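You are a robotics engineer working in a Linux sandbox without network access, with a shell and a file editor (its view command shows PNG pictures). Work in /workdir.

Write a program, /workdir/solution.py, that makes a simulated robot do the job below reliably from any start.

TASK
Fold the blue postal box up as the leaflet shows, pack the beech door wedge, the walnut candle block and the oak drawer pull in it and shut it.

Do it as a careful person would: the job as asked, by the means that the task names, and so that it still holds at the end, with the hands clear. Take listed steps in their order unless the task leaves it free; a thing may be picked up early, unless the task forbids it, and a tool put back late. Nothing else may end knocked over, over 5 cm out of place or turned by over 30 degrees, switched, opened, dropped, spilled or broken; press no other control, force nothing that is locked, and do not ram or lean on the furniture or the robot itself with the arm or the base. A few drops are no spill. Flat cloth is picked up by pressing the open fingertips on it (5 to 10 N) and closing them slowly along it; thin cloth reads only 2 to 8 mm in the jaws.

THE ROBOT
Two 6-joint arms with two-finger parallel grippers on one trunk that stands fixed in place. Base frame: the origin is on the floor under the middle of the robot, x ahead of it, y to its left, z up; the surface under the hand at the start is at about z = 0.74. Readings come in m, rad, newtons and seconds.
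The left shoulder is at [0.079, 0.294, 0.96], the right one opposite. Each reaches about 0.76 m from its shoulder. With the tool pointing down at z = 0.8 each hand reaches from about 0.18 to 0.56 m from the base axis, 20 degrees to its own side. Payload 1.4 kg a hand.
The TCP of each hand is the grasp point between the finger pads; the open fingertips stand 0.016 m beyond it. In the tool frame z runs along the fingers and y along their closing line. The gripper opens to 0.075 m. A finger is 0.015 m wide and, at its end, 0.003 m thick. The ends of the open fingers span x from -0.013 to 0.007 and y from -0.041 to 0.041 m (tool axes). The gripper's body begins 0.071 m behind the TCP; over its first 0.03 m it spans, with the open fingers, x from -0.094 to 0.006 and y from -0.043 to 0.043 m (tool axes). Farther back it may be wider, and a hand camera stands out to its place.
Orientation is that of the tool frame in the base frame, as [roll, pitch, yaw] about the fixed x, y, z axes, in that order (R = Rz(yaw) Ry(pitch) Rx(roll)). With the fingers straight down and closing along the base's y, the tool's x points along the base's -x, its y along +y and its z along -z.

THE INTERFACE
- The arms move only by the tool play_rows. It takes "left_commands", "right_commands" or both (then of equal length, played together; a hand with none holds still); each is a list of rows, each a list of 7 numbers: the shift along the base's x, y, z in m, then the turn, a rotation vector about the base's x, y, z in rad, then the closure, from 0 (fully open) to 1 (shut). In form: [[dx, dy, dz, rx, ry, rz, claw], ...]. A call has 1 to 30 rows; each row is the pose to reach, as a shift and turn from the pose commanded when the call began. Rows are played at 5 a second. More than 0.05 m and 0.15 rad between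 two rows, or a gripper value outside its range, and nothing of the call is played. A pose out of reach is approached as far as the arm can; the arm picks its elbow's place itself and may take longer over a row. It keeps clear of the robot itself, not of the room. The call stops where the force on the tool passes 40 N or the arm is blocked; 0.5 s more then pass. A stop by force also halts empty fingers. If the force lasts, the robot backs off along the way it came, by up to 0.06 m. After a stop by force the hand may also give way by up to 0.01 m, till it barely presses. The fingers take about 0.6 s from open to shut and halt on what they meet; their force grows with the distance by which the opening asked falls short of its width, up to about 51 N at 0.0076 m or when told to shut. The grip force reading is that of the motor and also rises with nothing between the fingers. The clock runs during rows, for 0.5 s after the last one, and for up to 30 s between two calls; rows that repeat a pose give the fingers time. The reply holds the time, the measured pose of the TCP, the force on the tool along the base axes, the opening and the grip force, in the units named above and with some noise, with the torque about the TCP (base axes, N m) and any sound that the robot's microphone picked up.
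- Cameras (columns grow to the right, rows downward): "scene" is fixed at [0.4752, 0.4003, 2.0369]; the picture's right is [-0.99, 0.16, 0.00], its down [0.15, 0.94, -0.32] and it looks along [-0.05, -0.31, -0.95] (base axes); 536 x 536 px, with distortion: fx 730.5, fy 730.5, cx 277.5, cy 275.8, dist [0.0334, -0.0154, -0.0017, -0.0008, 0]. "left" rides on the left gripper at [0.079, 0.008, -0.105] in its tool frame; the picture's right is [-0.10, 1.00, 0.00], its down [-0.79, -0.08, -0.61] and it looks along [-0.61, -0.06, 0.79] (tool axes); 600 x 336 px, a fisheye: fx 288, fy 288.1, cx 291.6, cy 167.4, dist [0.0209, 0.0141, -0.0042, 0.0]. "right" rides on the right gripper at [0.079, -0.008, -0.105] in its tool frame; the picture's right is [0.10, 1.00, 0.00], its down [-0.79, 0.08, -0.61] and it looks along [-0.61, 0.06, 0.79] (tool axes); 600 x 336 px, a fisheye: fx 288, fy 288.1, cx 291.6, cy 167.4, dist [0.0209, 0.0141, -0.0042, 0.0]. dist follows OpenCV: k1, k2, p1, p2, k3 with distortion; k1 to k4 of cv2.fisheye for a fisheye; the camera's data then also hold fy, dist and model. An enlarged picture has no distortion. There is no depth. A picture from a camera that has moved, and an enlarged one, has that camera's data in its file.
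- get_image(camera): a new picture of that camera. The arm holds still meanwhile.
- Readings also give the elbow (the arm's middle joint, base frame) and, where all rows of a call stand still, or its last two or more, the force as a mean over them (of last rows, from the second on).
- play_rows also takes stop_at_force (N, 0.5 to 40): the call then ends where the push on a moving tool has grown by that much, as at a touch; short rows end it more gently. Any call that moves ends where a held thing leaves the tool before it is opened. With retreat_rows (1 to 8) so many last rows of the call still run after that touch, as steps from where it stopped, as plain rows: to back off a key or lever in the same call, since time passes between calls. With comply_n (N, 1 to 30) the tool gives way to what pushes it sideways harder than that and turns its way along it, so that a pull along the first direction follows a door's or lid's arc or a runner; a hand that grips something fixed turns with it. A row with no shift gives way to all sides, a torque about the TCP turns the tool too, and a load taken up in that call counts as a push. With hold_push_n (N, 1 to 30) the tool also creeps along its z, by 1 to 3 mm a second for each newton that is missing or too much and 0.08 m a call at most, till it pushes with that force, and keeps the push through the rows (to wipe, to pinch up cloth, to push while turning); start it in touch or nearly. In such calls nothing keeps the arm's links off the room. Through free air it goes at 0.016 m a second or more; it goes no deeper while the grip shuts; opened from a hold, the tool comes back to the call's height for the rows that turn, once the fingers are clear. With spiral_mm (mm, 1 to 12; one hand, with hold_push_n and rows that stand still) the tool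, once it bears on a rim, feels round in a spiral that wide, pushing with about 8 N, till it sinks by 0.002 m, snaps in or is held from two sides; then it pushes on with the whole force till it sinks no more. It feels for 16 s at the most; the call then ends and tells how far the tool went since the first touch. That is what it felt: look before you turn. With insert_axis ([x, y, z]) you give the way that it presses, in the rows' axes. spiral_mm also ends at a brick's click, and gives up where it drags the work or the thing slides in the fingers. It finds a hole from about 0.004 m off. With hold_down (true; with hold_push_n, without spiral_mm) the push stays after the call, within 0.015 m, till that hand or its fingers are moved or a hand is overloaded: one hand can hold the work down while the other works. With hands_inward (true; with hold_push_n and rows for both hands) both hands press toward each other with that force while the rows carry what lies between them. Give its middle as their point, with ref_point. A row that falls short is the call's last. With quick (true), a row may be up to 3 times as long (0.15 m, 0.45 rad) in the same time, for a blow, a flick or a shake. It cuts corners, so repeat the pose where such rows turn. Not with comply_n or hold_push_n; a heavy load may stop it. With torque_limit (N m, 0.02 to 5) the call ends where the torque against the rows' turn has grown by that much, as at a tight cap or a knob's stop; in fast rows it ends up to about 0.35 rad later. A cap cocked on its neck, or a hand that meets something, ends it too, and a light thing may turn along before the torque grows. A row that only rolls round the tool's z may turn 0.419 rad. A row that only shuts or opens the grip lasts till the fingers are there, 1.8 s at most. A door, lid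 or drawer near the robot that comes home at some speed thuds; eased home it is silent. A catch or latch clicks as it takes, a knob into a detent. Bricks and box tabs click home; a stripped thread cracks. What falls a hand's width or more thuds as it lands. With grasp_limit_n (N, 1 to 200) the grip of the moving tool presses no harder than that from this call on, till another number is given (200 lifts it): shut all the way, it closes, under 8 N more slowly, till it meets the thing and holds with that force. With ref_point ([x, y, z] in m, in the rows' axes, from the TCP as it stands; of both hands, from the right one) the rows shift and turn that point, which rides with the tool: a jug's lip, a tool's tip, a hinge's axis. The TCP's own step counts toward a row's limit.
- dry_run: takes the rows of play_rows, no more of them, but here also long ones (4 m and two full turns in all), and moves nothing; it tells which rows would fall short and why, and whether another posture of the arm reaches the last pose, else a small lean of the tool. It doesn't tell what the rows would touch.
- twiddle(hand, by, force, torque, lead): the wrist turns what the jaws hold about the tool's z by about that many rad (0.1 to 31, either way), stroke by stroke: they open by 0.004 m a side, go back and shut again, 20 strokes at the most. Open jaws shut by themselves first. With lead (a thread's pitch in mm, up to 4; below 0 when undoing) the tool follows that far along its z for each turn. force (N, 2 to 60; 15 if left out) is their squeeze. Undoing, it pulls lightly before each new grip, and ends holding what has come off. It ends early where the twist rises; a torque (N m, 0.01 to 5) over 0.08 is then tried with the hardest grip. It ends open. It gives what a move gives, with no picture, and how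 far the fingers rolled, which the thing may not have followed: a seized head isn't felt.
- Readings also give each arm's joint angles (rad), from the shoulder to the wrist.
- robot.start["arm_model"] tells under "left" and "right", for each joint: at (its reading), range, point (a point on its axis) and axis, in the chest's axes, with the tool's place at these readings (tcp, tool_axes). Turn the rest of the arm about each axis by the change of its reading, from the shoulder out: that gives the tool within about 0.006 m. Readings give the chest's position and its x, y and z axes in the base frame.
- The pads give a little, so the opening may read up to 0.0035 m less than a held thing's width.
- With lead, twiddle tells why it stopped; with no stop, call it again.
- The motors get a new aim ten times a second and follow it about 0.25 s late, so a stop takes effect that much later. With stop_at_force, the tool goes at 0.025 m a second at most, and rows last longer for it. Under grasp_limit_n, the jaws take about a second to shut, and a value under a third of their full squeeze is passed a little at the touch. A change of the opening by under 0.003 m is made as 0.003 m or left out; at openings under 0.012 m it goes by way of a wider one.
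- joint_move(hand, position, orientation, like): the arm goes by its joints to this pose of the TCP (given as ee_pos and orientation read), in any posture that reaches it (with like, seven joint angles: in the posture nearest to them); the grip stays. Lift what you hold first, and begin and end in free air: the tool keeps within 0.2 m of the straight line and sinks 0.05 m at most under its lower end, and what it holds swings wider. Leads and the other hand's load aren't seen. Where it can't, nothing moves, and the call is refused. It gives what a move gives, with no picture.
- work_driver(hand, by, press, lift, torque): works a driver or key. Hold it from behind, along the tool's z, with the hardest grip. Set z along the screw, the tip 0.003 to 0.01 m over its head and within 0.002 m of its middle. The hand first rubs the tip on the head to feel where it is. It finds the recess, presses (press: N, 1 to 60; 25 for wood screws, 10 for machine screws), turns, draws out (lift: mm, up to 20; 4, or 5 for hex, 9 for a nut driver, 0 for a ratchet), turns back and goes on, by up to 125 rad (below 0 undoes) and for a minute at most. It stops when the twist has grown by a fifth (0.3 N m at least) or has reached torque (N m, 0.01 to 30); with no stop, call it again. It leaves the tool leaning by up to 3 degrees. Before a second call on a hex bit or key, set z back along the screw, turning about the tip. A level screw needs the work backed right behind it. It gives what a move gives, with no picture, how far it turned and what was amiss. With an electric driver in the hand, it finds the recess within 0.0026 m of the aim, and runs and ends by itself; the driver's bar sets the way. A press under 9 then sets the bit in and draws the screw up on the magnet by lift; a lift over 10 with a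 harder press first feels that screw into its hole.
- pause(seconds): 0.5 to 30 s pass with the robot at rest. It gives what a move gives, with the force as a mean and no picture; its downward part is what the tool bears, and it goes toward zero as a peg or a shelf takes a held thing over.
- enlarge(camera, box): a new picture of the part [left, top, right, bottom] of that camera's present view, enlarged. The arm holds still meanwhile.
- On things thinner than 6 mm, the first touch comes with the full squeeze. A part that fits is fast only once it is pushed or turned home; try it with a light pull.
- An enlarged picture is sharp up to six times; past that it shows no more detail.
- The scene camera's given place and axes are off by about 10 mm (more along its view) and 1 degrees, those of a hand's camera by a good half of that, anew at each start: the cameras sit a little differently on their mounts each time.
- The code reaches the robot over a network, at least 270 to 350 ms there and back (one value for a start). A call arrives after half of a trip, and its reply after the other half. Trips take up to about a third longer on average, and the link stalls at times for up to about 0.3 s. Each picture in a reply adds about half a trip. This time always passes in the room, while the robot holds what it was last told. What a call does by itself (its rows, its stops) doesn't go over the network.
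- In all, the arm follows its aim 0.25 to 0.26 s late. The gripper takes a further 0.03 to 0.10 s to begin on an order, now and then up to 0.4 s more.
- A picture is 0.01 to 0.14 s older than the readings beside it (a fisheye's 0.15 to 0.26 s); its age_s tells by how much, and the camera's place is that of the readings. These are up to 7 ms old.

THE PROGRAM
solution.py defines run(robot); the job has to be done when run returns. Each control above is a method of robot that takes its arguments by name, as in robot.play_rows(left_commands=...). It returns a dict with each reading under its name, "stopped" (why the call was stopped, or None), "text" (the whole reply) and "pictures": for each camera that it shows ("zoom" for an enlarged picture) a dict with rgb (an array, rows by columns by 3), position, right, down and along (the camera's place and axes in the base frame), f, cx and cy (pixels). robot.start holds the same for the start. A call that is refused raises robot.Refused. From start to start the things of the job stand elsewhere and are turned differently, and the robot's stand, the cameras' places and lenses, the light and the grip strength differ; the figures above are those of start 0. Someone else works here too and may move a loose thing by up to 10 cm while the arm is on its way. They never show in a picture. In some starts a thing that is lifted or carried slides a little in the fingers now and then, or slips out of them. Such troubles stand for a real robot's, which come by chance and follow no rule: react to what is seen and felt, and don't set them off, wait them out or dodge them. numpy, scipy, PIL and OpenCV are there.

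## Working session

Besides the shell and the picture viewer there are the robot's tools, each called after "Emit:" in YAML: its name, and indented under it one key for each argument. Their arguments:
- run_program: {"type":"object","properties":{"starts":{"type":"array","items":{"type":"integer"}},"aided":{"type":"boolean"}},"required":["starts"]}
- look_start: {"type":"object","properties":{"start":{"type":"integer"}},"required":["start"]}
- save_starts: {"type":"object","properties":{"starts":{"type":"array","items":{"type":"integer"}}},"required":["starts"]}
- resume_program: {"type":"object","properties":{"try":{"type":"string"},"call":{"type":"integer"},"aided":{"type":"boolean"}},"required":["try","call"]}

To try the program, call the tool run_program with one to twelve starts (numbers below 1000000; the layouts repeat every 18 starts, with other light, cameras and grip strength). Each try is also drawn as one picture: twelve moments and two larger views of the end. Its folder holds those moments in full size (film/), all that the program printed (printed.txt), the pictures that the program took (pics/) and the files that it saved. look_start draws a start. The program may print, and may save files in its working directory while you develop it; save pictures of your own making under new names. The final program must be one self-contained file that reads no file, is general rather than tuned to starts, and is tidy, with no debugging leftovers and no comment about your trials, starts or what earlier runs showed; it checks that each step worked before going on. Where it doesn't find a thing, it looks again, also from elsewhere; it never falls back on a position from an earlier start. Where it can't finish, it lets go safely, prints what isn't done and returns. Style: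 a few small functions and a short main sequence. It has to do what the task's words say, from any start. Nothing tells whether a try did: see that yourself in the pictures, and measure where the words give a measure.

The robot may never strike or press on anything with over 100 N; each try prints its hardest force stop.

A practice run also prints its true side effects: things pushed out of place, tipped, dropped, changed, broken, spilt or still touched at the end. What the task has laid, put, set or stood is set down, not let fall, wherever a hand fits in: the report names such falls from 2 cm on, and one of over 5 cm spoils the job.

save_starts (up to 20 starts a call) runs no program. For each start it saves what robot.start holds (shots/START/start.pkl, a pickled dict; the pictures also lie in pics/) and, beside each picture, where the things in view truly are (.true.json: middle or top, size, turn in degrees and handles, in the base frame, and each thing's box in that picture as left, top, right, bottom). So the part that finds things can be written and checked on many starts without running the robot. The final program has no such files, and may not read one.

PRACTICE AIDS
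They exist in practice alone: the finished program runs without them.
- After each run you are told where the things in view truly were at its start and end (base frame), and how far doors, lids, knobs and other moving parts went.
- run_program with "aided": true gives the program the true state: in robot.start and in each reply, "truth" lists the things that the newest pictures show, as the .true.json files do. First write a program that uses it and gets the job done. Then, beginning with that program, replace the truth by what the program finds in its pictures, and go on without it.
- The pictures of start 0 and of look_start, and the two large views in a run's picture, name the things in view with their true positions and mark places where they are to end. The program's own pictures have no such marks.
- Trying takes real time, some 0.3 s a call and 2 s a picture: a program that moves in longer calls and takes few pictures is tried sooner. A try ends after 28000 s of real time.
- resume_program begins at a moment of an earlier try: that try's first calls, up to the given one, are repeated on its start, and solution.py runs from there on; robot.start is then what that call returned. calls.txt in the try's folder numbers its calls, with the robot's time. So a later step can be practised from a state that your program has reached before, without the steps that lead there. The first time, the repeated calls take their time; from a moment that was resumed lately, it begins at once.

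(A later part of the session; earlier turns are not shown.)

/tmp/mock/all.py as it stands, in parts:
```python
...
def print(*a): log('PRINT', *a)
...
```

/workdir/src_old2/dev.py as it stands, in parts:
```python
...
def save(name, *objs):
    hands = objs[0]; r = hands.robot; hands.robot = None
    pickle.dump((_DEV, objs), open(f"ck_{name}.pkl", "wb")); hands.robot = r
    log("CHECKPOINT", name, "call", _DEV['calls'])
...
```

Emit:
run_program:
  starts: [1000,1001,1002,1003,1004,1005,1006,1007,1008,1009]
  aided: false

```text
start 1000: the program ran to its end; ended at 1144 s after 501 calls; force stops 1, the hardest at 40 N; side effects: none; picture: runs/087_start1000/film.png
truly, at the start (base frame, m): blue postal box middle [0.39, -0.125, 0.741], turned 150.0 degrees; beech door wedge middle [0.502, 0.155, 0.754], turned 41.0 degrees; blue postal box inside top [0.389, -0.126, 0.743], turned 150.0 degrees; walnut candle block middle [0.701, 0.004, 0.754], turned 159.0 degrees; oak drawer pull middle [0.554, 0.083, 0.754], turned -35.0 degrees; blue postal box back wall middle [0.336, -0.218, 0.741], turned to -0.0 degrees (shut 90.0, open 0.0); blue postal box right front ear middle [0.346, 0.024, 0.741], turned to -0.0 degrees (shut 90.0, open 0.0); blue postal box right back ear middle [0.24, -0.161, 0.741], turned to 0.0 degrees (shut 90.0, open 0.0); blue postal box left back ear middle [0.434, -0.273, 0.741], turned to 0.0 degrees (shut 90.0, open 0.0); blue postal box right side middle [0.293, -0.069, 0.741], turned to 0.0 degrees (shut 90.0, open 0.0); blue postal box lid middle [0.286, -0.306, 0.741], turned to 0.0 degrees (shut 90.0, open 0.0); blue postal box left side middle [0.487, -0.181, 0.741], turned to 0.0 degrees (shut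 90.0, open 0.0); blue postal box right lid wing middle [0.196, -0.258, 0.741], turned to 0.0 degrees (shut 90.0, open 0.0); blue postal box left lid wing middle [0.372, -0.36, 0.741], turned to 0.0 degrees (shut 90.0, open 0.0); blue postal box front wall middle [0.443, -0.032, 0.741], turned to -0.0 degrees (shut 90.0, open 0.0); blue postal box inner wall middle [0.472, 0.018, 0.741], turned to -0.0 degrees (shut 90.0, open 0.0)
truly, at the end (base frame, m): blue postal box middle [0.402, -0.003, 0.741], turned 177.0 degrees; blue postal box inside top [0.402, -0.004, 0.743], turned 177.0 degrees; box leaflet middle [0.65, -0.372, 0.873], turned -150.0 degrees
truly, parts that move: blue postal box back wall turns from 90 (shut) to 0 (open) degrees: -0 at the start, -2.1 to 90.5 on the way, 87.7 at the end; blue postal box right front ear turns from 90 (shut) to 0 (open) degrees: -0 at the start, -13.4 to 157.3 on the way, 89.6 at the end; blue postal box right back ear turns from 90 (shut) to 0 (open) degrees: 0 at the start, -13.4 to 153.3 on the way, 89.5 at the end; blue postal box left back ear turns from 90 (shut) to 0 (open) degrees: 0 at the start, -10.7 to 141.9 on the way, 89.5 at the end; blue postal box right side turns from 90 (shut) to 0 (open) degrees: 0 at the start, 0 to 141.1 on the way, 89.8 at the end; blue postal box lid turns from 90 (shut) to 0 (open) degrees: 0 at the start, -0.2 to 94.8 on the way, 94.8 at the end; blue postal box left side turns from 90 (shut) to 0 (open) degrees: 0 at the start, 0 to 139.7 on the way, 89.7 at the end; blue postal box right lid wing turns from 90 (shut) to 0 (open) degrees: 0 at the start, 0 to 159.7 on the way, 93.5 at the end
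The box is folded, packed and shut.

start 1001: the program ran to its end; ended at 1465 s after 635 calls; force stops 0; side effects: none; picture: runs/087_start1001/film.png
truly, at the start (base frame, m): blue postal box middle [0.445, -0.078, 0.741], turned 125.0 degrees; beech door wedge middle [0.728, 0.017, 0.754], turned 66.0 degrees; blue postal box inside top [0.444, -0.079, 0.743], turned 125.0 degrees; walnut candle block middle [0.68, 0.112, 0.754], turned 52.0 degrees; oak drawer pull middle [0.784, 0.237, 0.754], turned 160.0 degrees; blue postal box right back ear middle [0.294, -0.046, 0.741], turned to 0.0 degrees (shut 90.0, open 0.0); blue postal box right lid wing middle [0.213, -0.115, 0.741], turned to 0.0 degrees (shut 90.0, open 0.0); blue postal box lid middle [0.273, -0.197, 0.741], turned to 0.0 degrees (shut 90.0, open 0.0); blue postal box back wall middle [0.357, -0.139, 0.741], turned to -0.0 degrees (shut 90.0, open 0.0); blue postal box right side middle [0.382, 0.015, 0.741], turned to 0.0 degrees (shut 90.0, open 0.0); blue postal box lid flap middle [0.193, -0.252, 0.741], turned to 0.0 degrees (shut 90.0, open 0.0); blue postal box left lid wing middle [0.328, -0.282, 0.741], turned to 0.0 degrees (shut 90.0, open 0.0); blue postal box left back ear middle [0.421, -0.231, 0.741], turned to 0.0 degrees (shut 90.0, open 0.0); blue postal box left side middle [0.509, -0.17, 0.741], turned to 0.0 degrees (shut 90.0, open 0.0); blue postal box right front ear middle [0.47, 0.075, 0.741], turned to -0.0 degrees (shut 90.0, open 0.0); blue postal box front wall middle [0.534, -0.017, 0.741], turned to -0.0 degrees (shut 90.0, open 0.0)
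truly, at the end (base frame, m): blue postal box middle [0.344, -0.217, 0.741], turned 174.0 degrees; blue postal box inside top [0.344, -0.219, 0.743], turned 174.0 degrees; blue postal box right back ear middle [0.278, -0.289, 0.767], turned to 89.6 degrees (shut 90.0, open 0.0); blue postal box back wall middle [0.335, -0.3, 0.767], turned to 87.7 degrees (shut 90.0, open 0.0); blue postal box left back ear middle [0.393, -0.302, 0.767], turned to 89.5 degrees (shut 90.0, open 0.0); blue postal box lid middle [0.343, -0.224, 0.789], turned to 94.8 degrees (shut 90.0, open 0.0); blue postal box right lid wing middle [0.263, -0.213, 0.769], turned to 93.6 degrees (shut 90.0, open 0.0); blue postal box right side middle [0.258, -0.208, 0.767], turned to 89.7 degrees (shut 90.0, open 0.0); blue postal box left lid wing middle [0.423, -0.23, 0.769], turned to 95.8 degrees (shut 90.0, open 0.0); blue postal box left side middle [0.43, -0.227, 0.767], turned to 89.7 degrees (shut 90.0, open 0.0); blue postal box wall top middle [0.352, -0.139, 0.793], turned to 80.3 degrees (shut 90.0, open 0.0); blue postal box lid flap middle [0.351, -0.148, 0.765], turned to 85.0 degrees (shut 90.0, open 0.0); blue postal box right front ear middle [0.295, -0.133, 0.767], turned to 89.6 degrees (shut 90.0, open 0.0); blue postal box inner wall middle [0.352, -0.143, 0.769], turned to 98.8 degrees (shut 90.0, open 0.0); blue postal box front wall middle [0.352, -0.136, 0.767], turned to 89.5 degrees (shut 90.0, open 0.0)
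truly, parts that move: blue postal box right back ear turns from 90 (shut) to 0 (open) degrees: 0 at the start, -3.2 to 157.3 on the way, 89.6 at the end; blue postal box right lid wing turns from 90 (shut) to 0 (open) degrees: 0 at the start, 0 to 160 on the way, 93.6 at the end; blue postal box lid turns from 90 (shut) to 0 (open) degrees: 0 at the start, -0.2 to 94.8 on the way, 94.8 at the end; blue postal box back wall turns from 90 (shut) to 0 (open) degrees: -0 at the start, -5.6 to 90.5 on the way, 87.7 at the end; blue postal box right side turns from 90 (shut) to 0 (open) degrees: 0 at the start, 0 to 136.1 on the way, 89.7 at the end; blue postal box lid flap turns from 90 (shut) to 0 (open) degrees: 0 at the start, 0 to 108.4 on the way, 85 at the end; blue postal box left lid wing turns from 90 (shut) to 0 (open) degrees: 0 at the start, 0 to 162.5 on the way, 95.8 at the end; blue postal box left back ear turns from 90 (shut) to 0 (open) degrees: 0 at the start, -5.6 to 142.9 on the way, 89.5 at the end
a panel doesn't come up
a panel doesn't come up
The box is folded, packed and shut.

start 1002: the program ran to its end; ended at 1325 s after 610 calls; force stops 2, the hardest at 40 N; side effects: none; picture: runs/087_start1002/film.png
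truly, at the start (base frame, m): blue postal box middle [0.518, -0.247, 0.741], turned 163.0 degrees; beech door wedge middle [0.759, -0.153, 0.754], turned 9.0 degrees; blue postal box inside top [0.518, -0.249, 0.743], turned 163.0 degrees; walnut candle block middle [0.694, -0.04, 0.754], turned -117.0 degrees; oak drawer pull middle [0.542, 0.056, 0.754], turned -92.0 degrees; blue postal box right side middle [0.411, -0.214, 0.741], turned to 0.0 degrees (shut 90.0, open 0.0); blue postal box right back ear middle [0.379, -0.316, 0.741], turned to 0.0 degrees (shut 90.0, open 0.0); blue postal box right front ear middle [0.443, -0.111, 0.741], turned to -0.0 degrees (shut 90.0, open 0.0); blue postal box right lid wing middle [0.358, -0.42, 0.741], turned to 0.0 degrees (shut 90.0, open 0.0); blue postal box back wall middle [0.486, -0.35, 0.741], turned to -0.0 degrees (shut 90.0, open 0.0); blue postal box front wall middle [0.55, -0.145, 0.741], turned to -0.0 degrees (shut 90.0, open 0.0); blue postal box wall top middle [0.559, -0.117, 0.741], turned to -0.0 degrees (shut 90.0, open 0.0); blue postal box lid middle [0.456, -0.447, 0.741], turned to 0.0 degrees (shut 90.0, open 0.0); blue postal box inner wall middle [0.567, -0.09, 0.741], turned to -0.0 degrees (shut 90.0, open 0.0); blue postal box left side middle [0.625, -0.281, 0.741], turned to 0.0 degrees (shut 90.0, open 0.0); blue postal box left back ear middle [0.593, -0.383, 0.741], turned to 0.0 degrees (shut 90.0, open 0.0)
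truly, at the end (base frame, m): blue postal box middle [0.422, -0.12, 0.741], turned 150.0 degrees; blue postal box inside top [0.421, -0.122, 0.743], turned 150.0 degrees; blue postal box back wall middle [0.381, -0.192, 0.767], turned to 87.7 degrees (shut 90.0, open 0.0); blue postal box left back ear middle [0.433, -0.217, 0.767], turned to 89.5 degrees (shut 90.0, open 0.0); blue postal box right back ear middle [0.332, -0.159, 0.767], turned to 89.5 degrees (shut 90.0, open 0.0); blue postal box lid middle [0.418, -0.126, 0.789], turned to 94.8 degrees (shut 90.0, open 0.0)
truly, parts that move: blue postal box right side turns from 90 (shut) to 0 (open) degrees: 0 at the start, 0 to 130.7 on the way, 89.8 at the end; blue postal box right back ear turns from 90 (shut) to 0 (open) degrees: 0 at the start, 0 to 157.2 on the way, 89.5 at the end; blue postal box right front ear turns from 90 (shut) to 0 (open) degrees: -0 at the start, -0.4 to 154.8 on the way, 89.6 at the end; blue postal box right lid wing turns from 90 (shut) to 0 (open) degrees: 0 at the start, 0 to 151.9 on the way, 89.7 at the end; blue postal box back wall turns from 90 (shut) to 0 (open) degrees: -0 at the start, -0.3 to 90.6 on the way, 87.7 at the end; blue postal box front wall turns from 90 (shut) to 0 (open) degrees: -0 at the start, -1.7 to 91.2 on the way, 89.5 at the end; blue postal box wall top turns from 90 (shut) to 0 (open) degrees: -0 at the start, -0.1 to 97.3 on the way, 84.3 at the end; blue postal box lid turns from 90 (shut) to 0 (open) degrees: 0 at the start, -0.6 to 94.8 on the way, 94.8 at the end
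The box is folded, packed and shut.

start 1003: the program ran to its end; ended at 1498 s after 644 calls; force stops 1, the hardest at 40 N; side effects: none; picture: runs/087_start1003/film.png
truly, at the start (base frame, m): blue postal box middle [0.347, -0.127, 0.741], turned 121.0 degrees; beech door wedge middle [0.519, 0.201, 0.754], turned 113.0 degrees; blue postal box inside top [0.345, -0.128, 0.743], turned 121.0 degrees; walnut candle block middle [0.481, 0.086, 0.754], turned -85.0 degrees; oak drawer pull middle [0.661, 0.005, 0.754], turned -148.0 degrees; blue postal box right side middle [0.29, -0.03, 0.741], turned to 0.0 degrees (shut 90.0, open 0.0); blue postal box back wall middle [0.254, -0.182, 0.741], turned to -0.0 degrees (shut 90.0, open 0.0); blue postal box right back ear middle [0.198, -0.085, 0.741], turned to 0.0 degrees (shut 90.0, open 0.0); blue postal box front wall middle [0.439, -0.072, 0.741], turned to -0.0 degrees (shut 90.0, open 0.0); blue postal box left side middle [0.404, -0.224, 0.741], turned to 0.0 degrees (shut 90.0, open 0.0); blue postal box right front ear middle [0.382, 0.024, 0.741], turned to -0.0 degrees (shut 90.0, open 0.0); blue postal box wall top middle [0.464, -0.058, 0.741], turned to -0.0 degrees (shut 90.0, open 0.0); blue postal box left back ear middle [0.312, -0.278, 0.741], turned to 0.0 degrees (shut 90.0, open 0.0); blue postal box inner wall middle [0.489, -0.043, 0.741], turned to -0.0 degrees (shut 90.0, open 0.0); blue postal box left front ear middle [0.496, -0.169, 0.741], turned to -0.0 degrees (shut 90.0, open 0.0); blue postal box lid middle [0.167, -0.233, 0.741], turned to 0.0 degrees (shut 90.0, open 0.0)
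truly, at the end (base frame, m): blue postal box middle [0.396, 0.025, 0.741], turned -179.0 degrees; box leaflet middle [0.619, -0.311, 0.873], turned -151.0 degrees
truly, parts that move: blue postal box right side turns from 90 (shut) to 0 (open) degrees: 0 at the start, 0 to 139.6 on the way, 89.8 at the end; blue postal box back wall turns from 90 (shut) to 0 (open) degrees: -0 at the start, -5.4 to 90.5 on the way, 87.7 at the end; blue postal box right back ear turns from 90 (shut) to 0 (open) degrees: 0 at the start, -10.3 to 154.9 on the way, 89.5 at the end; blue postal box front wall turns from 90 (shut) to 0 (open) degrees: -0 at the start, -1.4 to 91.4 on the way, 89.5 at the end; blue postal box left side turns from 90 (shut) to 0 (open) degrees: 0 at the start, 0 to 137.9 on the way, 89.4 at the end; blue postal box right front ear turns from 90 (shut) to 0 (open) degrees: -0 at the start, -10.3 to 156.2 on the way, 89.6 at the end; blue postal box wall top turns from 90 (shut) to 0 (open) degrees: -0 at the start, -0.2 to 98.1 on the way, 83.4 at the end; blue postal box left back ear turns from 90 (shut) to 0 (open) degrees: 0 at the start, -6.9 to 143 on the way, 89.5 at the end
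The box is folded, packed and shut.

start 1004: the program ran to its end; ended at 1432 s after 655 calls; force stops 1, the hardest at 40 N; side effects: none; picture: runs/087_start1004/film.png
truly, at the start (base frame, m): blue postal box middle [0.352, -0.131, 0.741], turned 130.0 degrees; beech door wedge middle [0.511, 0.159, 0.754], turned -44.0 degrees; blue postal box inside top [0.35, -0.132, 0.743], turned 130.0 degrees; walnut candle block middle [0.419, 0.092, 0.754], turned -6.0 degrees; oak drawer pull middle [0.583, -0.023, 0.754], turned 82.0 degrees; blue postal box back wall middle [0.269, -0.2, 0.741], turned to -0.0 degrees (shut 90.0, open 0.0); blue postal box right back ear middle [0.198, -0.114, 0.741], turned to 0.0 degrees (shut 90.0, open 0.0); blue postal box right side middle [0.28, -0.045, 0.741], turned to 0.0 degrees (shut 90.0, open 0.0); blue postal box left back ear middle [0.342, -0.286, 0.741], turned to 0.0 degrees (shut 90.0, open 0.0); blue postal box lid middle [0.191, -0.265, 0.741], turned to 0.0 degrees (shut 90.0, open 0.0); blue postal box left side middle [0.424, -0.217, 0.741], turned to 0.0 degrees (shut 90.0, open 0.0); blue postal box right lid wing middle [0.123, -0.189, 0.741], turned to 0.0 degrees (shut 90.0, open 0.0); blue postal box front wall middle [0.434, -0.063, 0.741], turned to -0.0 degrees (shut 90.0, open 0.0); blue postal box left lid wing middle [0.254, -0.345, 0.741], turned to 0.0 degrees (shut 90.0, open 0.0); blue postal box right front ear middle [0.363, 0.024, 0.741], turned to -0.0 degrees (shut 90.0, open 0.0); blue postal box wall top middle [0.456, -0.044, 0.741], turned to -0.0 degrees (shut 90.0, open 0.0)
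truly, at the end (base frame, m): blue postal box middle [0.363, -0.177, 0.741], turned 4.0 degrees; blue postal box inside top [0.363, -0.175, 0.743], turned 4.0 degrees; blue postal box left front ear middle [0.311, -0.259, 0.767], turned to 89.6 degrees (shut 90.0, open 0.0); blue postal box wall top middle [0.368, -0.255, 0.793], turned to 84.7 degrees (shut 90.0, open 0.0); blue postal box front wall middle [0.369, -0.259, 0.767], turned to 89.5 degrees (shut 90.0, open 0.0); blue postal box inner wall middle [0.368, -0.251, 0.768], turned to 94.5 degrees (shut 90.0, open 0.0); blue postal box lid flap middle [0.368, -0.247, 0.765], turned to 85.0 degrees (shut 90.0, open 0.0); blue postal box left side middle [0.277, -0.183, 0.767], turned to 89.7 degrees (shut 90.0, open 0.0); blue postal box left lid wing middle [0.282, -0.178, 0.769], turned to 93.7 degrees (shut 90.0, open 0.0); blue postal box lid middle [0.363, -0.17, 0.789], turned to 94.8 degrees (shut 90.0, open 0.0); box leaflet middle [0.63, -0.405, 0.873], turned -142.0 degrees; blue postal box right lid wing middle [0.443, -0.167, 0.769], turned to 95.8 degrees (shut 90.0, open 0.0); blue postal box right side middle [0.45, -0.171, 0.767], turned to 89.7 degrees (shut 90.0, open 0.0); blue postal box left back ear middle [0.3, -0.103, 0.767], turned to 89.5 degrees (shut 90.0, open 0.0)
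truly, parts that move: blue postal box back wall turns from 90 (shut) to 0 (open) degrees: -0 at the start, -0.8 to 90.6 on the way, 87.7 at the end; blue postal box right back ear turns from 90 (shut) to 0 (open) degrees: 0 at the start, -16.7 to 156.9 on the way, 89.5 at the end; blue postal box right side turns from 90 (shut) to 0 (open) degrees: 0 at the start, 0 to 142.3 on the way, 89.7 at the end; blue postal box left back ear turns from 90 (shut) to 0 (open) degrees: 0 at the start, -6.5 to 156.3 on the way, 89.5 at the end; blue postal box lid turns from 90 (shut) to 0 (open) degrees: 0 at the start, -0.8 to 94.8 on the way, 94.8 at the end; blue postal box left side turns from 90 (shut) to 0 (open) degrees: 0 at the start, 0 to 137.8 on the way, 89.7 at the end; blue postal box right lid wing turns from 90 (shut) to 0 (open) degrees: 0 at the start, 0 to 163.5 on the way, 95.8 at the end; blue postal box front wall turns from 90 (shut) to 0 (open) degrees: -0 at the start, -1.3 to 91.2 on the way, 89.5 at the end
The box is folded, packed and shut.

start 1005: the program ran to its end; ended at 1302 s after 569 calls; force stops 0; side effects: none; picture: runs/087_start1005/film.png
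truly, at the start (base frame, m): blue postal box middle [0.393, -0.14, 0.741], turned 162.0 degrees; beech door wedge middle [0.681, -0.042, 0.754], turned -94.0 degrees; blue postal box inside top [0.392, -0.141, 0.743], turned 162.0 degrees; walnut candle block middle [0.602, 0.124, 0.754], turned -161.0 degrees; oak drawer pull middle [0.5, 0.129, 0.754], turned 30.0 degrees; blue postal box right side middle [0.286, -0.105, 0.741], turned to 0.0 degrees (shut 90.0, open 0.0); blue postal box right back ear middle [0.253, -0.206, 0.741], turned to 0.0 degrees (shut 90.0, open 0.0); blue postal box back wall middle [0.359, -0.242, 0.741], turned to -0.0 degrees (shut 90.0, open 0.0); blue postal box right front ear middle [0.32, -0.003, 0.741], turned to -0.0 degrees (shut 90.0, open 0.0); blue postal box front wall middle [0.426, -0.038, 0.741], turned to -0.0 degrees (shut 90.0, open 0.0); blue postal box right lid wing middle [0.23, -0.31, 0.741], turned to 0.0 degrees (shut 90.0, open 0.0); blue postal box lid middle [0.328, -0.339, 0.741], turned to 0.0 degrees (shut 90.0, open 0.0); blue postal box wall top middle [0.435, -0.01, 0.741], turned to -0.0 degrees (shut 90.0, open 0.0); blue postal box left side middle [0.499, -0.175, 0.741], turned to 0.0 degrees (shut 90.0, open 0.0); blue postal box left back ear middle [0.466, -0.276, 0.741], turned to 0.0 degrees (shut 90.0, open 0.0); blue postal box inner wall middle [0.444, 0.017, 0.741], turned to -0.0 degrees (shut 90.0, open 0.0)
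truly, at the end (base frame, m): blue postal box middle [0.385, -0.053, 0.741], turned 162.0 degrees; blue postal box inside top [0.384, -0.054, 0.743], turned 162.0 degrees; blue postal box back wall middle [0.359, -0.131, 0.767], turned to 87.7 degrees (shut 90.0, open 0.0); blue postal box left back ear middle [0.415, -0.145, 0.767], turned to 89.6 degrees (shut 90.0, open 0.0); blue postal box right back ear middle [0.305, -0.109, 0.767], turned to 89.5 degrees (shut 90.0, open 0.0); box leaflet middle [0.668, -0.375, 0.873], turned -139.0 degrees
truly, parts that move: blue postal box right side turns from 90 (shut) to 0 (open) degrees: 0 at the start, 0 to 136.3 on the way, 89.7 at the end; blue postal box right back ear turns from 90 (shut) to 0 (open) degrees: 0 at the start, -3.6 to 157.1 on the way, 89.5 at the end; blue postal box back wall turns from 90 (shut) to 0 (open) degrees: -0 at the start, -0.8 to 90.6 on the way, 87.7 at the end; blue postal box right front ear turns from 90 (shut) to 0 (open) degrees: -0 at the start, -3.7 to 157.5 on the way, 89.6 at the end; blue postal box front wall turns from 90 (shut) to 0 (open) degrees: -0 at the start, -0 to 91.7 on the way, 89.5 at the end; blue postal box right lid wing turns from 90 (shut) to 0 (open) degrees: 0 at the start, 0 to 152.1 on the way, 90.1 at the end; blue postal box lid turns from 90 (shut) to 0 (open) degrees: 0 at the start, -0.2 to 94.8 on the way, 94.8 at the end; blue postal box wall top turns from 90 (shut) to 0 (open) degrees: -0 at the start, -0.1 to 97.3 on the way, 81.2 at the end
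The box is folded, packed and shut.

start 1006: the program ran to its end; ended at 1177 s after 537 calls; force stops 1, the hardest at 40 N; side effects: none; picture: runs/087_start1006/film.png
truly, at the start (base frame, m): blue postal box middle [0.416, -0.118, 0.741], turned 143.0 degrees; beech door wedge middle [0.653, -0.133, 0.754], turned -117.0 degrees; blue postal box inside top [0.415, -0.119, 0.743], turned 143.0 degrees; walnut candle block middle [0.668, 0.026, 0.754], turned 0.0 degrees; oak drawer pull middle [0.567, 0.131, 0.754], turned -4.0 degrees; blue postal box back wall middle [0.351, -0.203, 0.741], turned to -0.0 degrees (shut 90.0, open 0.0); blue postal box lid middle [0.289, -0.284, 0.741], turned to 0.0 degrees (shut 90.0, open 0.0); blue postal box right back ear middle [0.262, -0.135, 0.741], turned to 0.0 degrees (shut 90.0, open 0.0); blue postal box left back ear middle [0.44, -0.271, 0.741], turned to 0.0 degrees (shut 90.0, open 0.0); blue postal box right lid wing middle [0.206, -0.225, 0.741], turned to 0.0 degrees (shut 90.0, open 0.0); blue postal box left lid wing middle [0.368, -0.349, 0.741], turned to 0.0 degrees (shut 90.0, open 0.0); blue postal box right side middle [0.327, -0.05, 0.741], turned to 0.0 degrees (shut 90.0, open 0.0); blue postal box left side middle [0.505, -0.186, 0.741], turned to 0.0 degrees (shut 90.0, open 0.0); blue postal box lid flap middle [0.23, -0.362, 0.741], turned to 0.0 degrees (shut 90.0, open 0.0); blue postal box front wall middle [0.481, -0.033, 0.741], turned to -0.0 degrees (shut 90.0, open 0.0); blue postal box right front ear middle [0.392, 0.035, 0.741], turned to -0.0 degrees (shut 90.0, open 0.0)
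truly, at the end (base frame, m): blue postal box middle [0.449, -0.113, 0.741], turned 178.0 degrees; blue postal box inside top [0.449, -0.115, 0.743], turned 178.0 degrees; blue postal box right back ear middle [0.389, -0.19, 0.767], turned to 89.4 degrees (shut 90.0, open 0.0); blue postal box back wall middle [0.447, -0.196, 0.767], turned to 87.1 degrees (shut 90.0, open 0.0); blue postal box right lid wing middle [0.368, -0.114, 0.78], turned to 92.9 degrees (shut 90.0, open 0.0); blue postal box left back ear middle [0.505, -0.193, 0.767], turned to 89.4 degrees (shut 90.0, open 0.0); blue postal box right side middle [0.362, -0.111, 0.767], turned to 89.4 degrees (shut 90.0, open 0.0); blue postal box lid middle [0.449, -0.121, 0.799], turned to 87.9 degrees (shut 90.0, open 0.0)
truly, parts that move: blue postal box back wall turns from 90 (shut) to 0 (open) degrees: -0 at the start, -3 to 90.5 on the way, 87.1 at the end; blue postal box lid turns from 90 (shut) to 0 (open) degrees: 0 at the start, -0.2 to 87.9 on the way, 87.9 at the end; blue postal box right back ear turns from 90 (shut) to 0 (open) degrees: 0 at the start, -4.5 to 155.7 on the way, 89.4 at the end; blue postal box left back ear turns from 90 (shut) to 0 (open) degrees: 0 at the start, -6.3 to 156.6 on the way, 89.4 at the end; blue postal box right lid wing turns from 90 (shut) to 0 (open) degrees: 0 at the start, 0 to 158.8 on the way, 92.9 at the end; blue postal box left lid wing turns from 90 (shut) to 0 (open) degrees: 0 at the start, -1.8 to 156.9 on the way, 91.9 at the end; blue postal box right side turns from 90 (shut) to 0 (open) degrees: 0 at the start, 0 to 136.8 on the way, 89.4 at the end; blue postal box left side turns from 90 (shut) to 0 (open) degrees: 0 at the start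, 0 to 137.6 on the way, 89.1 at the end
The box is folded, packed and shut.

start 1007: the program ran to its end; ended at 1435 s after 663 calls; force stops 0; side effects: none; picture: runs/087_start1007/film.png
truly, at the start (base frame, m): blue postal box middle [0.345, -0.17, 0.741], turned 138.0 degrees; beech door wedge middle [0.683, -0.159, 0.754], turned 18.0 degrees; blue postal box inside top [0.344, -0.171, 0.743], turned 138.0 degrees; walnut candle block middle [0.635, -0.013, 0.754], turned 158.0 degrees; oak drawer pull middle [0.592, 0.133, 0.754], turned -166.0 degrees; blue postal box back wall middle [0.273, -0.25, 0.741], turned to -0.0 degrees (shut 90.0, open 0.0); blue postal box right side middle [0.262, -0.095, 0.741], turned to 0.0 degrees (shut 90.0, open 0.0); blue postal box right back ear middle [0.19, -0.174, 0.741], turned to 0.0 degrees (shut 90.0, open 0.0); blue postal box front wall middle [0.417, -0.09, 0.741], turned to -0.0 degrees (shut 90.0, open 0.0); blue postal box left side middle [0.428, -0.245, 0.741], turned to 0.0 degrees (shut 90.0, open 0.0); blue postal box left back ear middle [0.356, -0.324, 0.741], turned to 0.0 degrees (shut 90.0, open 0.0); blue postal box right front ear middle [0.334, -0.015, 0.741], turned to -0.0 degrees (shut 90.0, open 0.0); blue postal box lid middle [0.205, -0.325, 0.741], turned to 0.0 degrees (shut 90.0, open 0.0); blue postal box wall top middle [0.436, -0.069, 0.741], turned to -0.0 degrees (shut 90.0, open 0.0); blue postal box right lid wing middle [0.127, -0.26, 0.741], turned to 0.0 degrees (shut 90.0, open 0.0); blue postal box inner wall middle [0.455, -0.048, 0.741], turned to -0.0 degrees (shut 90.0, open 0.0)
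truly, at the end (base frame, m): blue postal box middle [0.429, -0.116, 0.741], turned -167.0 degrees; blue postal box inside top [0.43, -0.117, 0.743], turned -167.0 degrees; blue postal box right back ear middle [0.391, -0.206, 0.767], turned to 89.5 degrees (shut 90.0, open 0.0); blue postal box back wall middle [0.448, -0.196, 0.767], turned to 87.7 degrees (shut 90.0, open 0.0); blue postal box right lid wing middle [0.351, -0.139, 0.769], turned to 92.3 degrees (shut 90.0, open 0.0); blue postal box right side middle [0.345, -0.136, 0.767], turned to 89.9 degrees (shut 90.0, open 0.0); box leaflet middle [0.663, -0.42, 0.873], turned -130.0 degrees; blue postal box lid middle [0.431, -0.123, 0.789], turned to 94.8 degrees (shut 90.0, open 0.0); blue postal box left back ear middle [0.504, -0.179, 0.767], turned to 89.5 degrees (shut 90.0, open 0.0)
truly, parts that move: blue postal box back wall turns from 90 (shut) to 0 (open) degrees: -0 at the start, -1.1 to 90.5 on the way, 87.7 at the end; blue postal box right side turns from 90 (shut) to 0 (open) degrees: 0 at the start, 0 to 137.9 on the way, 89.9 at the end; blue postal box right back ear turns from 90 (shut) to 0 (open) degrees: 0 at the start, -6.7 to 158.2 on the way, 89.5 at the end; blue postal box front wall turns from 90 (shut) to 0 (open) degrees: -0 at the start, -0.4 to 91.4 on the way, 89.5 at the end; blue postal box left side turns from 90 (shut) to 0 (open) degrees: 0 at the start, 0 to 137.3 on the way, 89.8 at the end; blue postal box left back ear turns from 90 (shut) to 0 (open) degrees: 0 at the start, -5.6 to 156.8 on the way, 89.5 at the end; blue postal box right front ear turns from 90 (shut) to 0 (open) degrees: -0 at the start, -6.8 to 157.1 on the way, 89.6 at the end; blue postal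 box lid turns from 90 (shut) to 0 (open) degrees: 0 at the start, -0.5 to 94.8 on the way, 94.8 at the end
a panel doesn't come up
a panel doesn't come up
a panel doesn't come up
The box is folded, packed and shut.

start 1008: the program ran to its end; ended at 1131 s after 496 calls; force stops 1, the hardest at 40 N; side effects: none; picture: runs/087_start1008/film.png
truly, at the start (base frame, m): blue postal box middle [0.325, -0.053, 0.741], turned 152.0 degrees; beech door wedge middle [0.636, 0.159, 0.754], turned 133.0 degrees; blue postal box inside top [0.324, -0.055, 0.743], turned 152.0 degrees; walnut candle block middle [0.519, 0.24, 0.754], turned -7.0 degrees; oak drawer pull middle [0.597, -0.02, 0.754], turned 164.0 degrees; blue postal box back wall middle [0.275, -0.148, 0.741], turned to -0.0 degrees (shut 90.0, open 0.0); blue postal box left side middle [0.424, -0.105, 0.741], turned to 0.0 degrees (shut 90.0, open 0.0); blue postal box left back ear middle [0.375, -0.2, 0.741], turned to 0.0 degrees (shut 90.0, open 0.0); blue postal box right side middle [0.226, -0.001, 0.741], turned to -0.0 degrees (shut 90.0, open 0.0); blue postal box right back ear middle [0.176, -0.096, 0.741], turned to 0.0 degrees (shut 90.0, open 0.0); blue postal box inner wall middle [0.401, 0.093, 0.741], turned to -0.0 degrees (shut 90.0, open 0.0); blue postal box front wall middle [0.375, 0.042, 0.741], turned to -0.0 degrees (shut 90.0, open 0.0); blue postal box right front ear middle [0.275, 0.094, 0.741], turned to -0.0 degrees (shut 90.0, open 0.0); blue postal box lid middle [0.228, -0.239, 0.741], turned to 0.0 degrees (shut 90.0, open 0.0); blue postal box wall top middle [0.388, 0.067, 0.741], turned to -0.0 degrees (shut 90.0, open 0.0); blue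 postal box left front ear middle [0.474, -0.01, 0.741], turned to -0.0 degrees (shut 90.0, open 0.0)
truly, at the end (base frame, m): blue postal box middle [0.427, 0.067, 0.741], turned -175.0 degrees; blue postal box inside top [0.427, 0.065, 0.743], turned -175.0 degrees; blue postal box right front ear middle [0.363, 0.139, 0.767], turned to 89.6 degrees (shut 90.0, open 0.0); blue postal box wall top middle [0.42, 0.145, 0.793], turned to 80.3 degrees (shut 90.0, open 0.0); blue postal box front wall middle [0.419, 0.148, 0.767], turned to 89.5 degrees (shut 90.0, open 0.0); box leaflet middle [0.637, -0.313, 0.873], turned -141.0 degrees; blue postal box inner wall middle [0.42, 0.141, 0.769], turned to 98.9 degrees (shut 90.0, open 0.0); blue postal box lid flap middle [0.42, 0.136, 0.765], turned to 84.9 degrees (shut 90.0, open 0.0)
truly, parts that move: blue postal box back wall turns from 90 (shut) to 0 (open) degrees: -0 at the start, -0.6 to 90.6 on the way, 87.7 at the end; blue postal box left side turns from 90 (shut) to 0 (open) degrees: 0 at the start, 0 to 134.1 on the way, 89.7 at the end; blue postal box left back ear turns from 90 (shut) to 0 (open) degrees: 0 at the start, -0.3 to 157.1 on the way, 89.5 at the end; blue postal box right side turns from 90 (shut) to 0 (open) degrees: -0 at the start, -0 to 139.4 on the way, 90 at the end; blue postal box right back ear turns from 90 (shut) to 0 (open) degrees: 0 at the start, -10 to 156.8 on the way, 89.5 at the end; blue postal box inner wall turns from 90 (shut) to 0 (open) degrees: -0 at the start, -1.1 to 111.1 on the way, 98.9 at the end; blue postal box front wall turns from 90 (shut) to 0 (open) degrees: -0 at the start, -1 to 91.1 on the way, 89.5 at the end; blue postal box right front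 ear turns from 90 (shut) to 0 (open) degrees: -0 at the start, -10.1 to 157.1 on the way, 89.6 at the end
The box is folded, packed and shut.

start 1009: the program ran to its end; ended at 1534 s after 728 calls; force stops 0; side effects: none; picture: runs/087_start1009/film.png
truly, at the start (base frame, m): blue postal box middle [0.38, -0.143, 0.741], turned 101.0 degrees; beech door wedge middle [0.633, 0.01, 0.754], turned -156.0 degrees; blue postal box inside top [0.378, -0.144, 0.743], turned 101.0 degrees; walnut candle block middle [0.5, 0.126, 0.754], turned -155.0 degrees; oak drawer pull middle [0.536, 0.276, 0.754], turned -110.0 degrees; blue postal box back wall middle [0.274, -0.163, 0.741], turned to -0.0 degrees (shut 90.0, open 0.0); blue postal box right back ear middle [0.255, -0.053, 0.741], turned to 0.0 degrees (shut 90.0, open 0.0); blue postal box right side middle [0.359, -0.033, 0.741], turned to 0.0 degrees (shut 90.0, open 0.0); blue postal box lid middle [0.174, -0.181, 0.741], turned to 0.0 degrees (shut 90.0, open 0.0); blue postal box left back ear middle [0.295, -0.273, 0.741], turned to 0.0 degrees (shut 90.0, open 0.0); blue postal box right lid wing middle [0.152, -0.082, 0.741], turned to 0.0 degrees (shut 90.0, open 0.0); blue postal box left side middle [0.4, -0.254, 0.741], turned to 0.0 degrees (shut 90.0, open 0.0); blue postal box front wall middle [0.485, -0.124, 0.741], turned to -0.0 degrees (shut 90.0, open 0.0); blue postal box right front ear middle [0.465, -0.013, 0.741], turned to -0.0 degrees (shut 90.0, open 0.0); blue postal box wall top middle [0.514, -0.118, 0.741], turned to -0.0 degrees (shut 90.0, open 0.0); blue postal box left lid wing middle [0.19, -0.282, 0.741], turned to 0.0 degrees (shut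 90.0, open 0.0)
truly, at the end (base frame, m): blue postal box middle [0.354, -0.013, 0.742], turned -177.0 degrees; beech door wedge middle [0.633, 0.01, 0.754], turned -156.0 degrees; blue postal box inside top [0.354, -0.015, 0.743], turned -177.0 degrees; walnut candle block middle [0.5, 0.126, 0.754], turned -155.0 degrees; oak drawer pull middle [0.536, 0.276, 0.754], turned -110.0 degrees; blue postal box lid flap middle [0.368, -0.32, 0.742], turned to -0.0 degrees (shut 90.0, open 0.0); blue postal box right lid wing middle [0.262, -0.23, 0.742], turned to 0.2 degrees (shut 90.0, open 0.0); blue postal box lid middle [0.363, -0.222, 0.742], turned to 0.0 degrees (shut 90.0, open 0.0); blue postal box left lid wing middle [0.465, -0.221, 0.742], turned to 0.2 degrees (shut 90.0, open 0.0); blue postal box right back ear middle [0.296, -0.097, 0.77], turned to 84.8 degrees (shut 90.0, open 0.0)
truly, parts that move: blue postal box back wall turns from 90 (shut) to 0 (open) degrees: -0 at the start, -0.6 to 8.5 on the way, -0 at the end; blue postal box right back ear turns from 90 (shut) to 0 (open) degrees: 0 at the start, -7.5 to 143.5 on the way, 84.8 at the end; blue postal box right side turns from 90 (shut) to 0 (open) degrees: 0 at the start, 0 to 138.2 on the way, 82.6 at the end; blue postal box lid turns from 90 (shut) to 0 (open) degrees: 0 at the start, -0.2 to 0.6 on the way, 0 at the end; blue postal box left back ear turns from 90 (shut) to 0 (open) degrees: 0 at the start, -3.4 to 156.8 on the way, 90.9 at the end; blue postal box right lid wing turns from 90 (shut) to 0 (open) degrees: 0 at the start, 0 to 0.2 on the way, 0.2 at the end; blue postal box left side turns from 90 (shut) to 0 (open) degrees: 0 at the start, 0 to 136.2 on the way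, 81.3 at the end; blue postal box front wall turns from 90 (shut) to 0 (open) degrees: -0 at the start, -0.4 to 91.6 on the way, 52.4 at the end
the inner wall's tabs don't click home
the inner wall's tabs don't click home
the inner wall's tabs don't click home
the inner wall's tabs don't click home
the inner wall's tabs don't click home
the inner wall's tabs don't click home
the inner wall's tabs don't click home
the inner wall's tabs don't click home
the inner wall's tabs don't click home
the inner wall's tabs don't click home
the inner wall's tabs don't click home
the inner wall's tabs don't click home
Not done: rolling the inner wall in, folding the wings and the flap up, folding the back wall up, packing the drawer pull, packing the door wedge, packing the candle block, shutting the lid
```

View /workdir/runs/087_start1006/film.png

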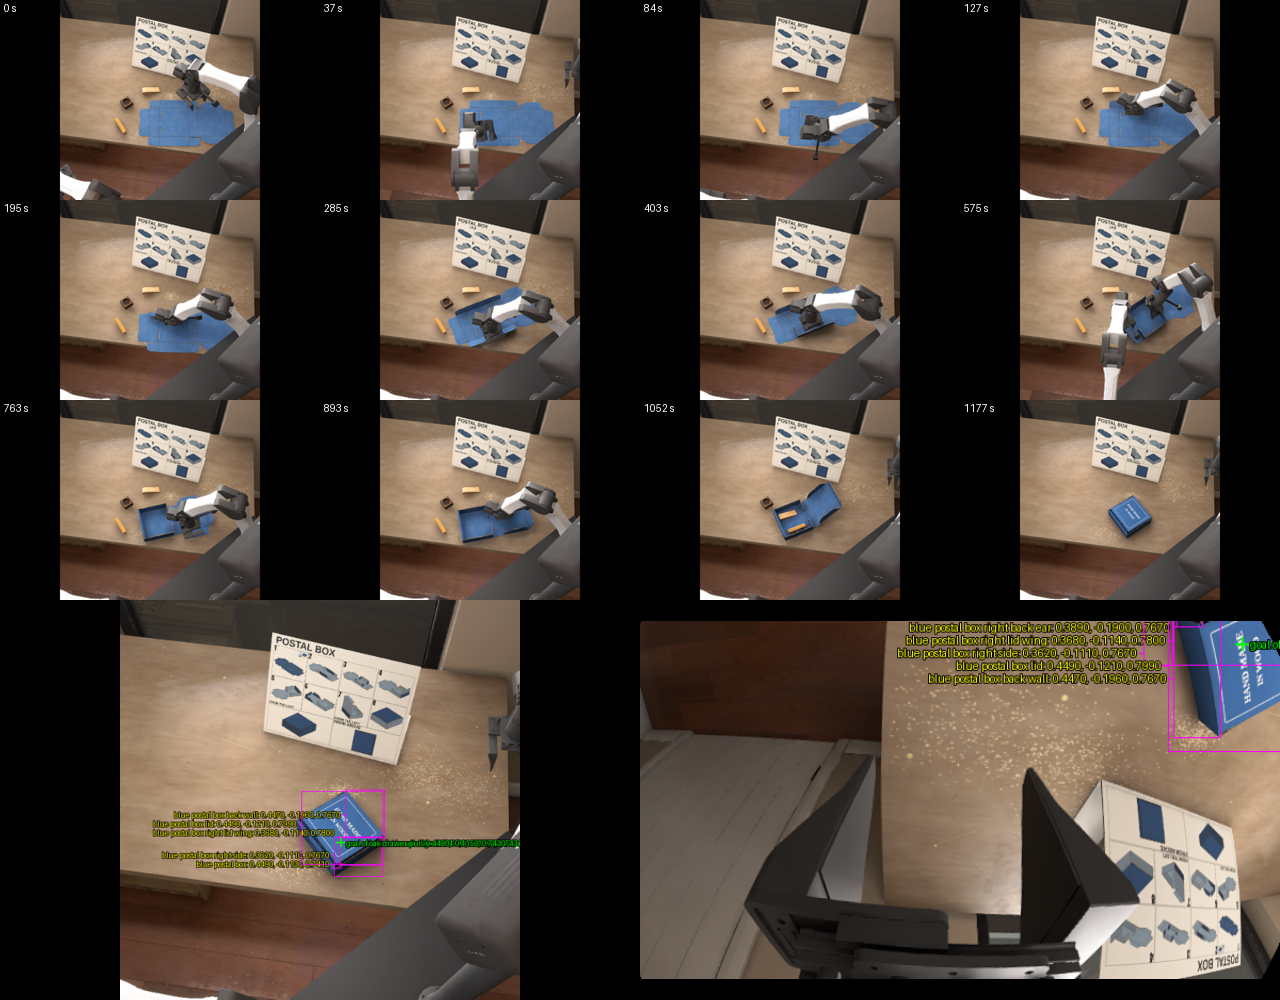

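```bash
cd /workdir; tail -45 runs/087_start1006/calls.txt | tr '\n' ';'; ls runs/087_start1006/ runs/087_start1006/pics | tail -30 | tr '\n' ' '; echo; ls -la --time-style=full-iso runs/087_start100*/calls.txt | cut -c30-; python3 - <<'E'
from PIL import Image
import glob
fs=sorted(glob.glob('runs/087_start1006/pics/*.png'))[-9:]
W=Image.new('RGB',(1800,1008))
for i,f in enumerate(fs):
    m=Image.open(f).convert('RGB'); m.thumbnail((600,336)); W.paste(m,(600*(i%3),336*(i//3)))
W.save('/tmp/c.png')
fs=sorted(glob.glob('runs/087_start1009/pics/*.png'))
print(len(fs),[f[-14:] for f in fs[-40:]])
E
```

```text
493 1092.6 s play_rows;494 1093.9 s play_rows;495 1095.1 s play_rows;496 1097.4 s play_rows;497 1098.6 s play_rows;498 1100.8 s play_rows;499 1101.2 s get_image;500 1101.7 s enlarge;501 1106.7 s play_rows;502 1107.1 s get_image;503 1107.6 s enlarge;504 1108.2 s get_image;505 1108.7 s enlarge;506 1112.1 s play_rows;507 1115.2 s play_rows;508 1118.1 s play_rows;509 1120.1 s play_rows;510 1122.3 s play_rows;511 1123.7 s play_rows;512 1125.2 s play_rows;513 1126.7 s play_rows;514 1128.1 s play_rows;515 1131.0 s play_rows;516 1133.0 s play_rows;517 1135.2 s play_rows;518 1137.2 s play_rows;519 1139.3 s play_rows;520 1141.3 s play_rows;521 1143.4 s play_rows;522 1145.5 s play_rows;523 1147.5 s play_rows;524 1149.6 s play_rows;525 1151.8 s play_rows;526 1153.3 s play_rows;527 1153.7 s get_image;528 1154.2 s enlarge;529 1159.4 s pause;530 1162.2 s play_rows;531 1162.6 s get_image;532 1163.1 s enlarge;533 1167.3 s play_rows;534 1169.1 s play_rows;535 1170.4 s play_rows;536 1172.2 s play_rows;537 1176.5 s play_rows;533_zoom.json 533_zoom.png 535_left.json 535_left.png 536_zoom.json 536_zoom.png 541_left.json 541_left.png 542_zoom.json 542_zoom.png 549_left.json 549_left.png 550_zoom.json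 550_zoom.png 552_right.json 552_right.png 553_zoom.json 553_zoom.png 554_left.json 554_left.png 556_zoom.json 556_zoom.png 578_left.json 578_left.png 579_zoom.json 579_zoom.png 582_left.json 582_left.png 583_zoom.json 583_zoom.png 
7 1970-01-01 00:00:00.000000000 +0000 runs/087_start1000/calls.txt
9 1970-01-01 00:00:00.000000000 +0000 runs/087_start1001/calls.txt
4 1970-01-01 00:00:00.000000000 +0000 runs/087_start1002/calls.txt
0 1970-01-01 00:00:00.000000000 +0000 runs/087_start1003/calls.txt
0 1970-01-01 00:00:00.000000000 +0000 runs/087_start1004/calls.txt
8 1970-01-01 00:00:00.000000000 +0000 runs/087_start1005/calls.txt
6 1970-01-01 00:00:00.000000000 +0000 runs/087_start1006/calls.txt
3 1970-01-01 00:00:00.000000000 +0000 runs/087_start1007/calls.txt
3 1970-01-01 00:00:00.000000000 +0000 runs/087_start1008/calls.txt
1 1970-01-01 00:00:00.000000000 +0000 runs/087_start1009/calls.txt
180 ['s/537_zoom.png', 's/560_left.png', 's/561_zoom.png', 's/563_left.png', 's/564_zoom.png', 's/570_zoom.png', 's/572_left.png', 's/573_zoom.png', 's/597_left.png', 's/598_zoom.png', 's/600_left.png', 's/601_zoom.png', 's/607_zoom.png', 's/609_left.png', 's/610_zoom.png', 's/634_left.png', 's/635_zoom.png', 's/637_left.png', 's/638_zoom.png', 's/644_zoom.png', 's/646_left.png', 's/647_zoom.png', 's/670_left.png', 's/671_zoom.png', 's/673_left.png', 's/674_zoom.png', 's/680_zoom.png', 's/682_left.png', 's/683_zoom.png', 's/706_left.png', 's/707_zoom.png', 's/709_left.png', 's/710_zoom.png', 's/716_zoom.png', 's/718_left.png', 's/719_zoom.png', 's/776_left.png', 's/777_zoom.png', 's/779_left.png', 's/780_zoom.png']
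```

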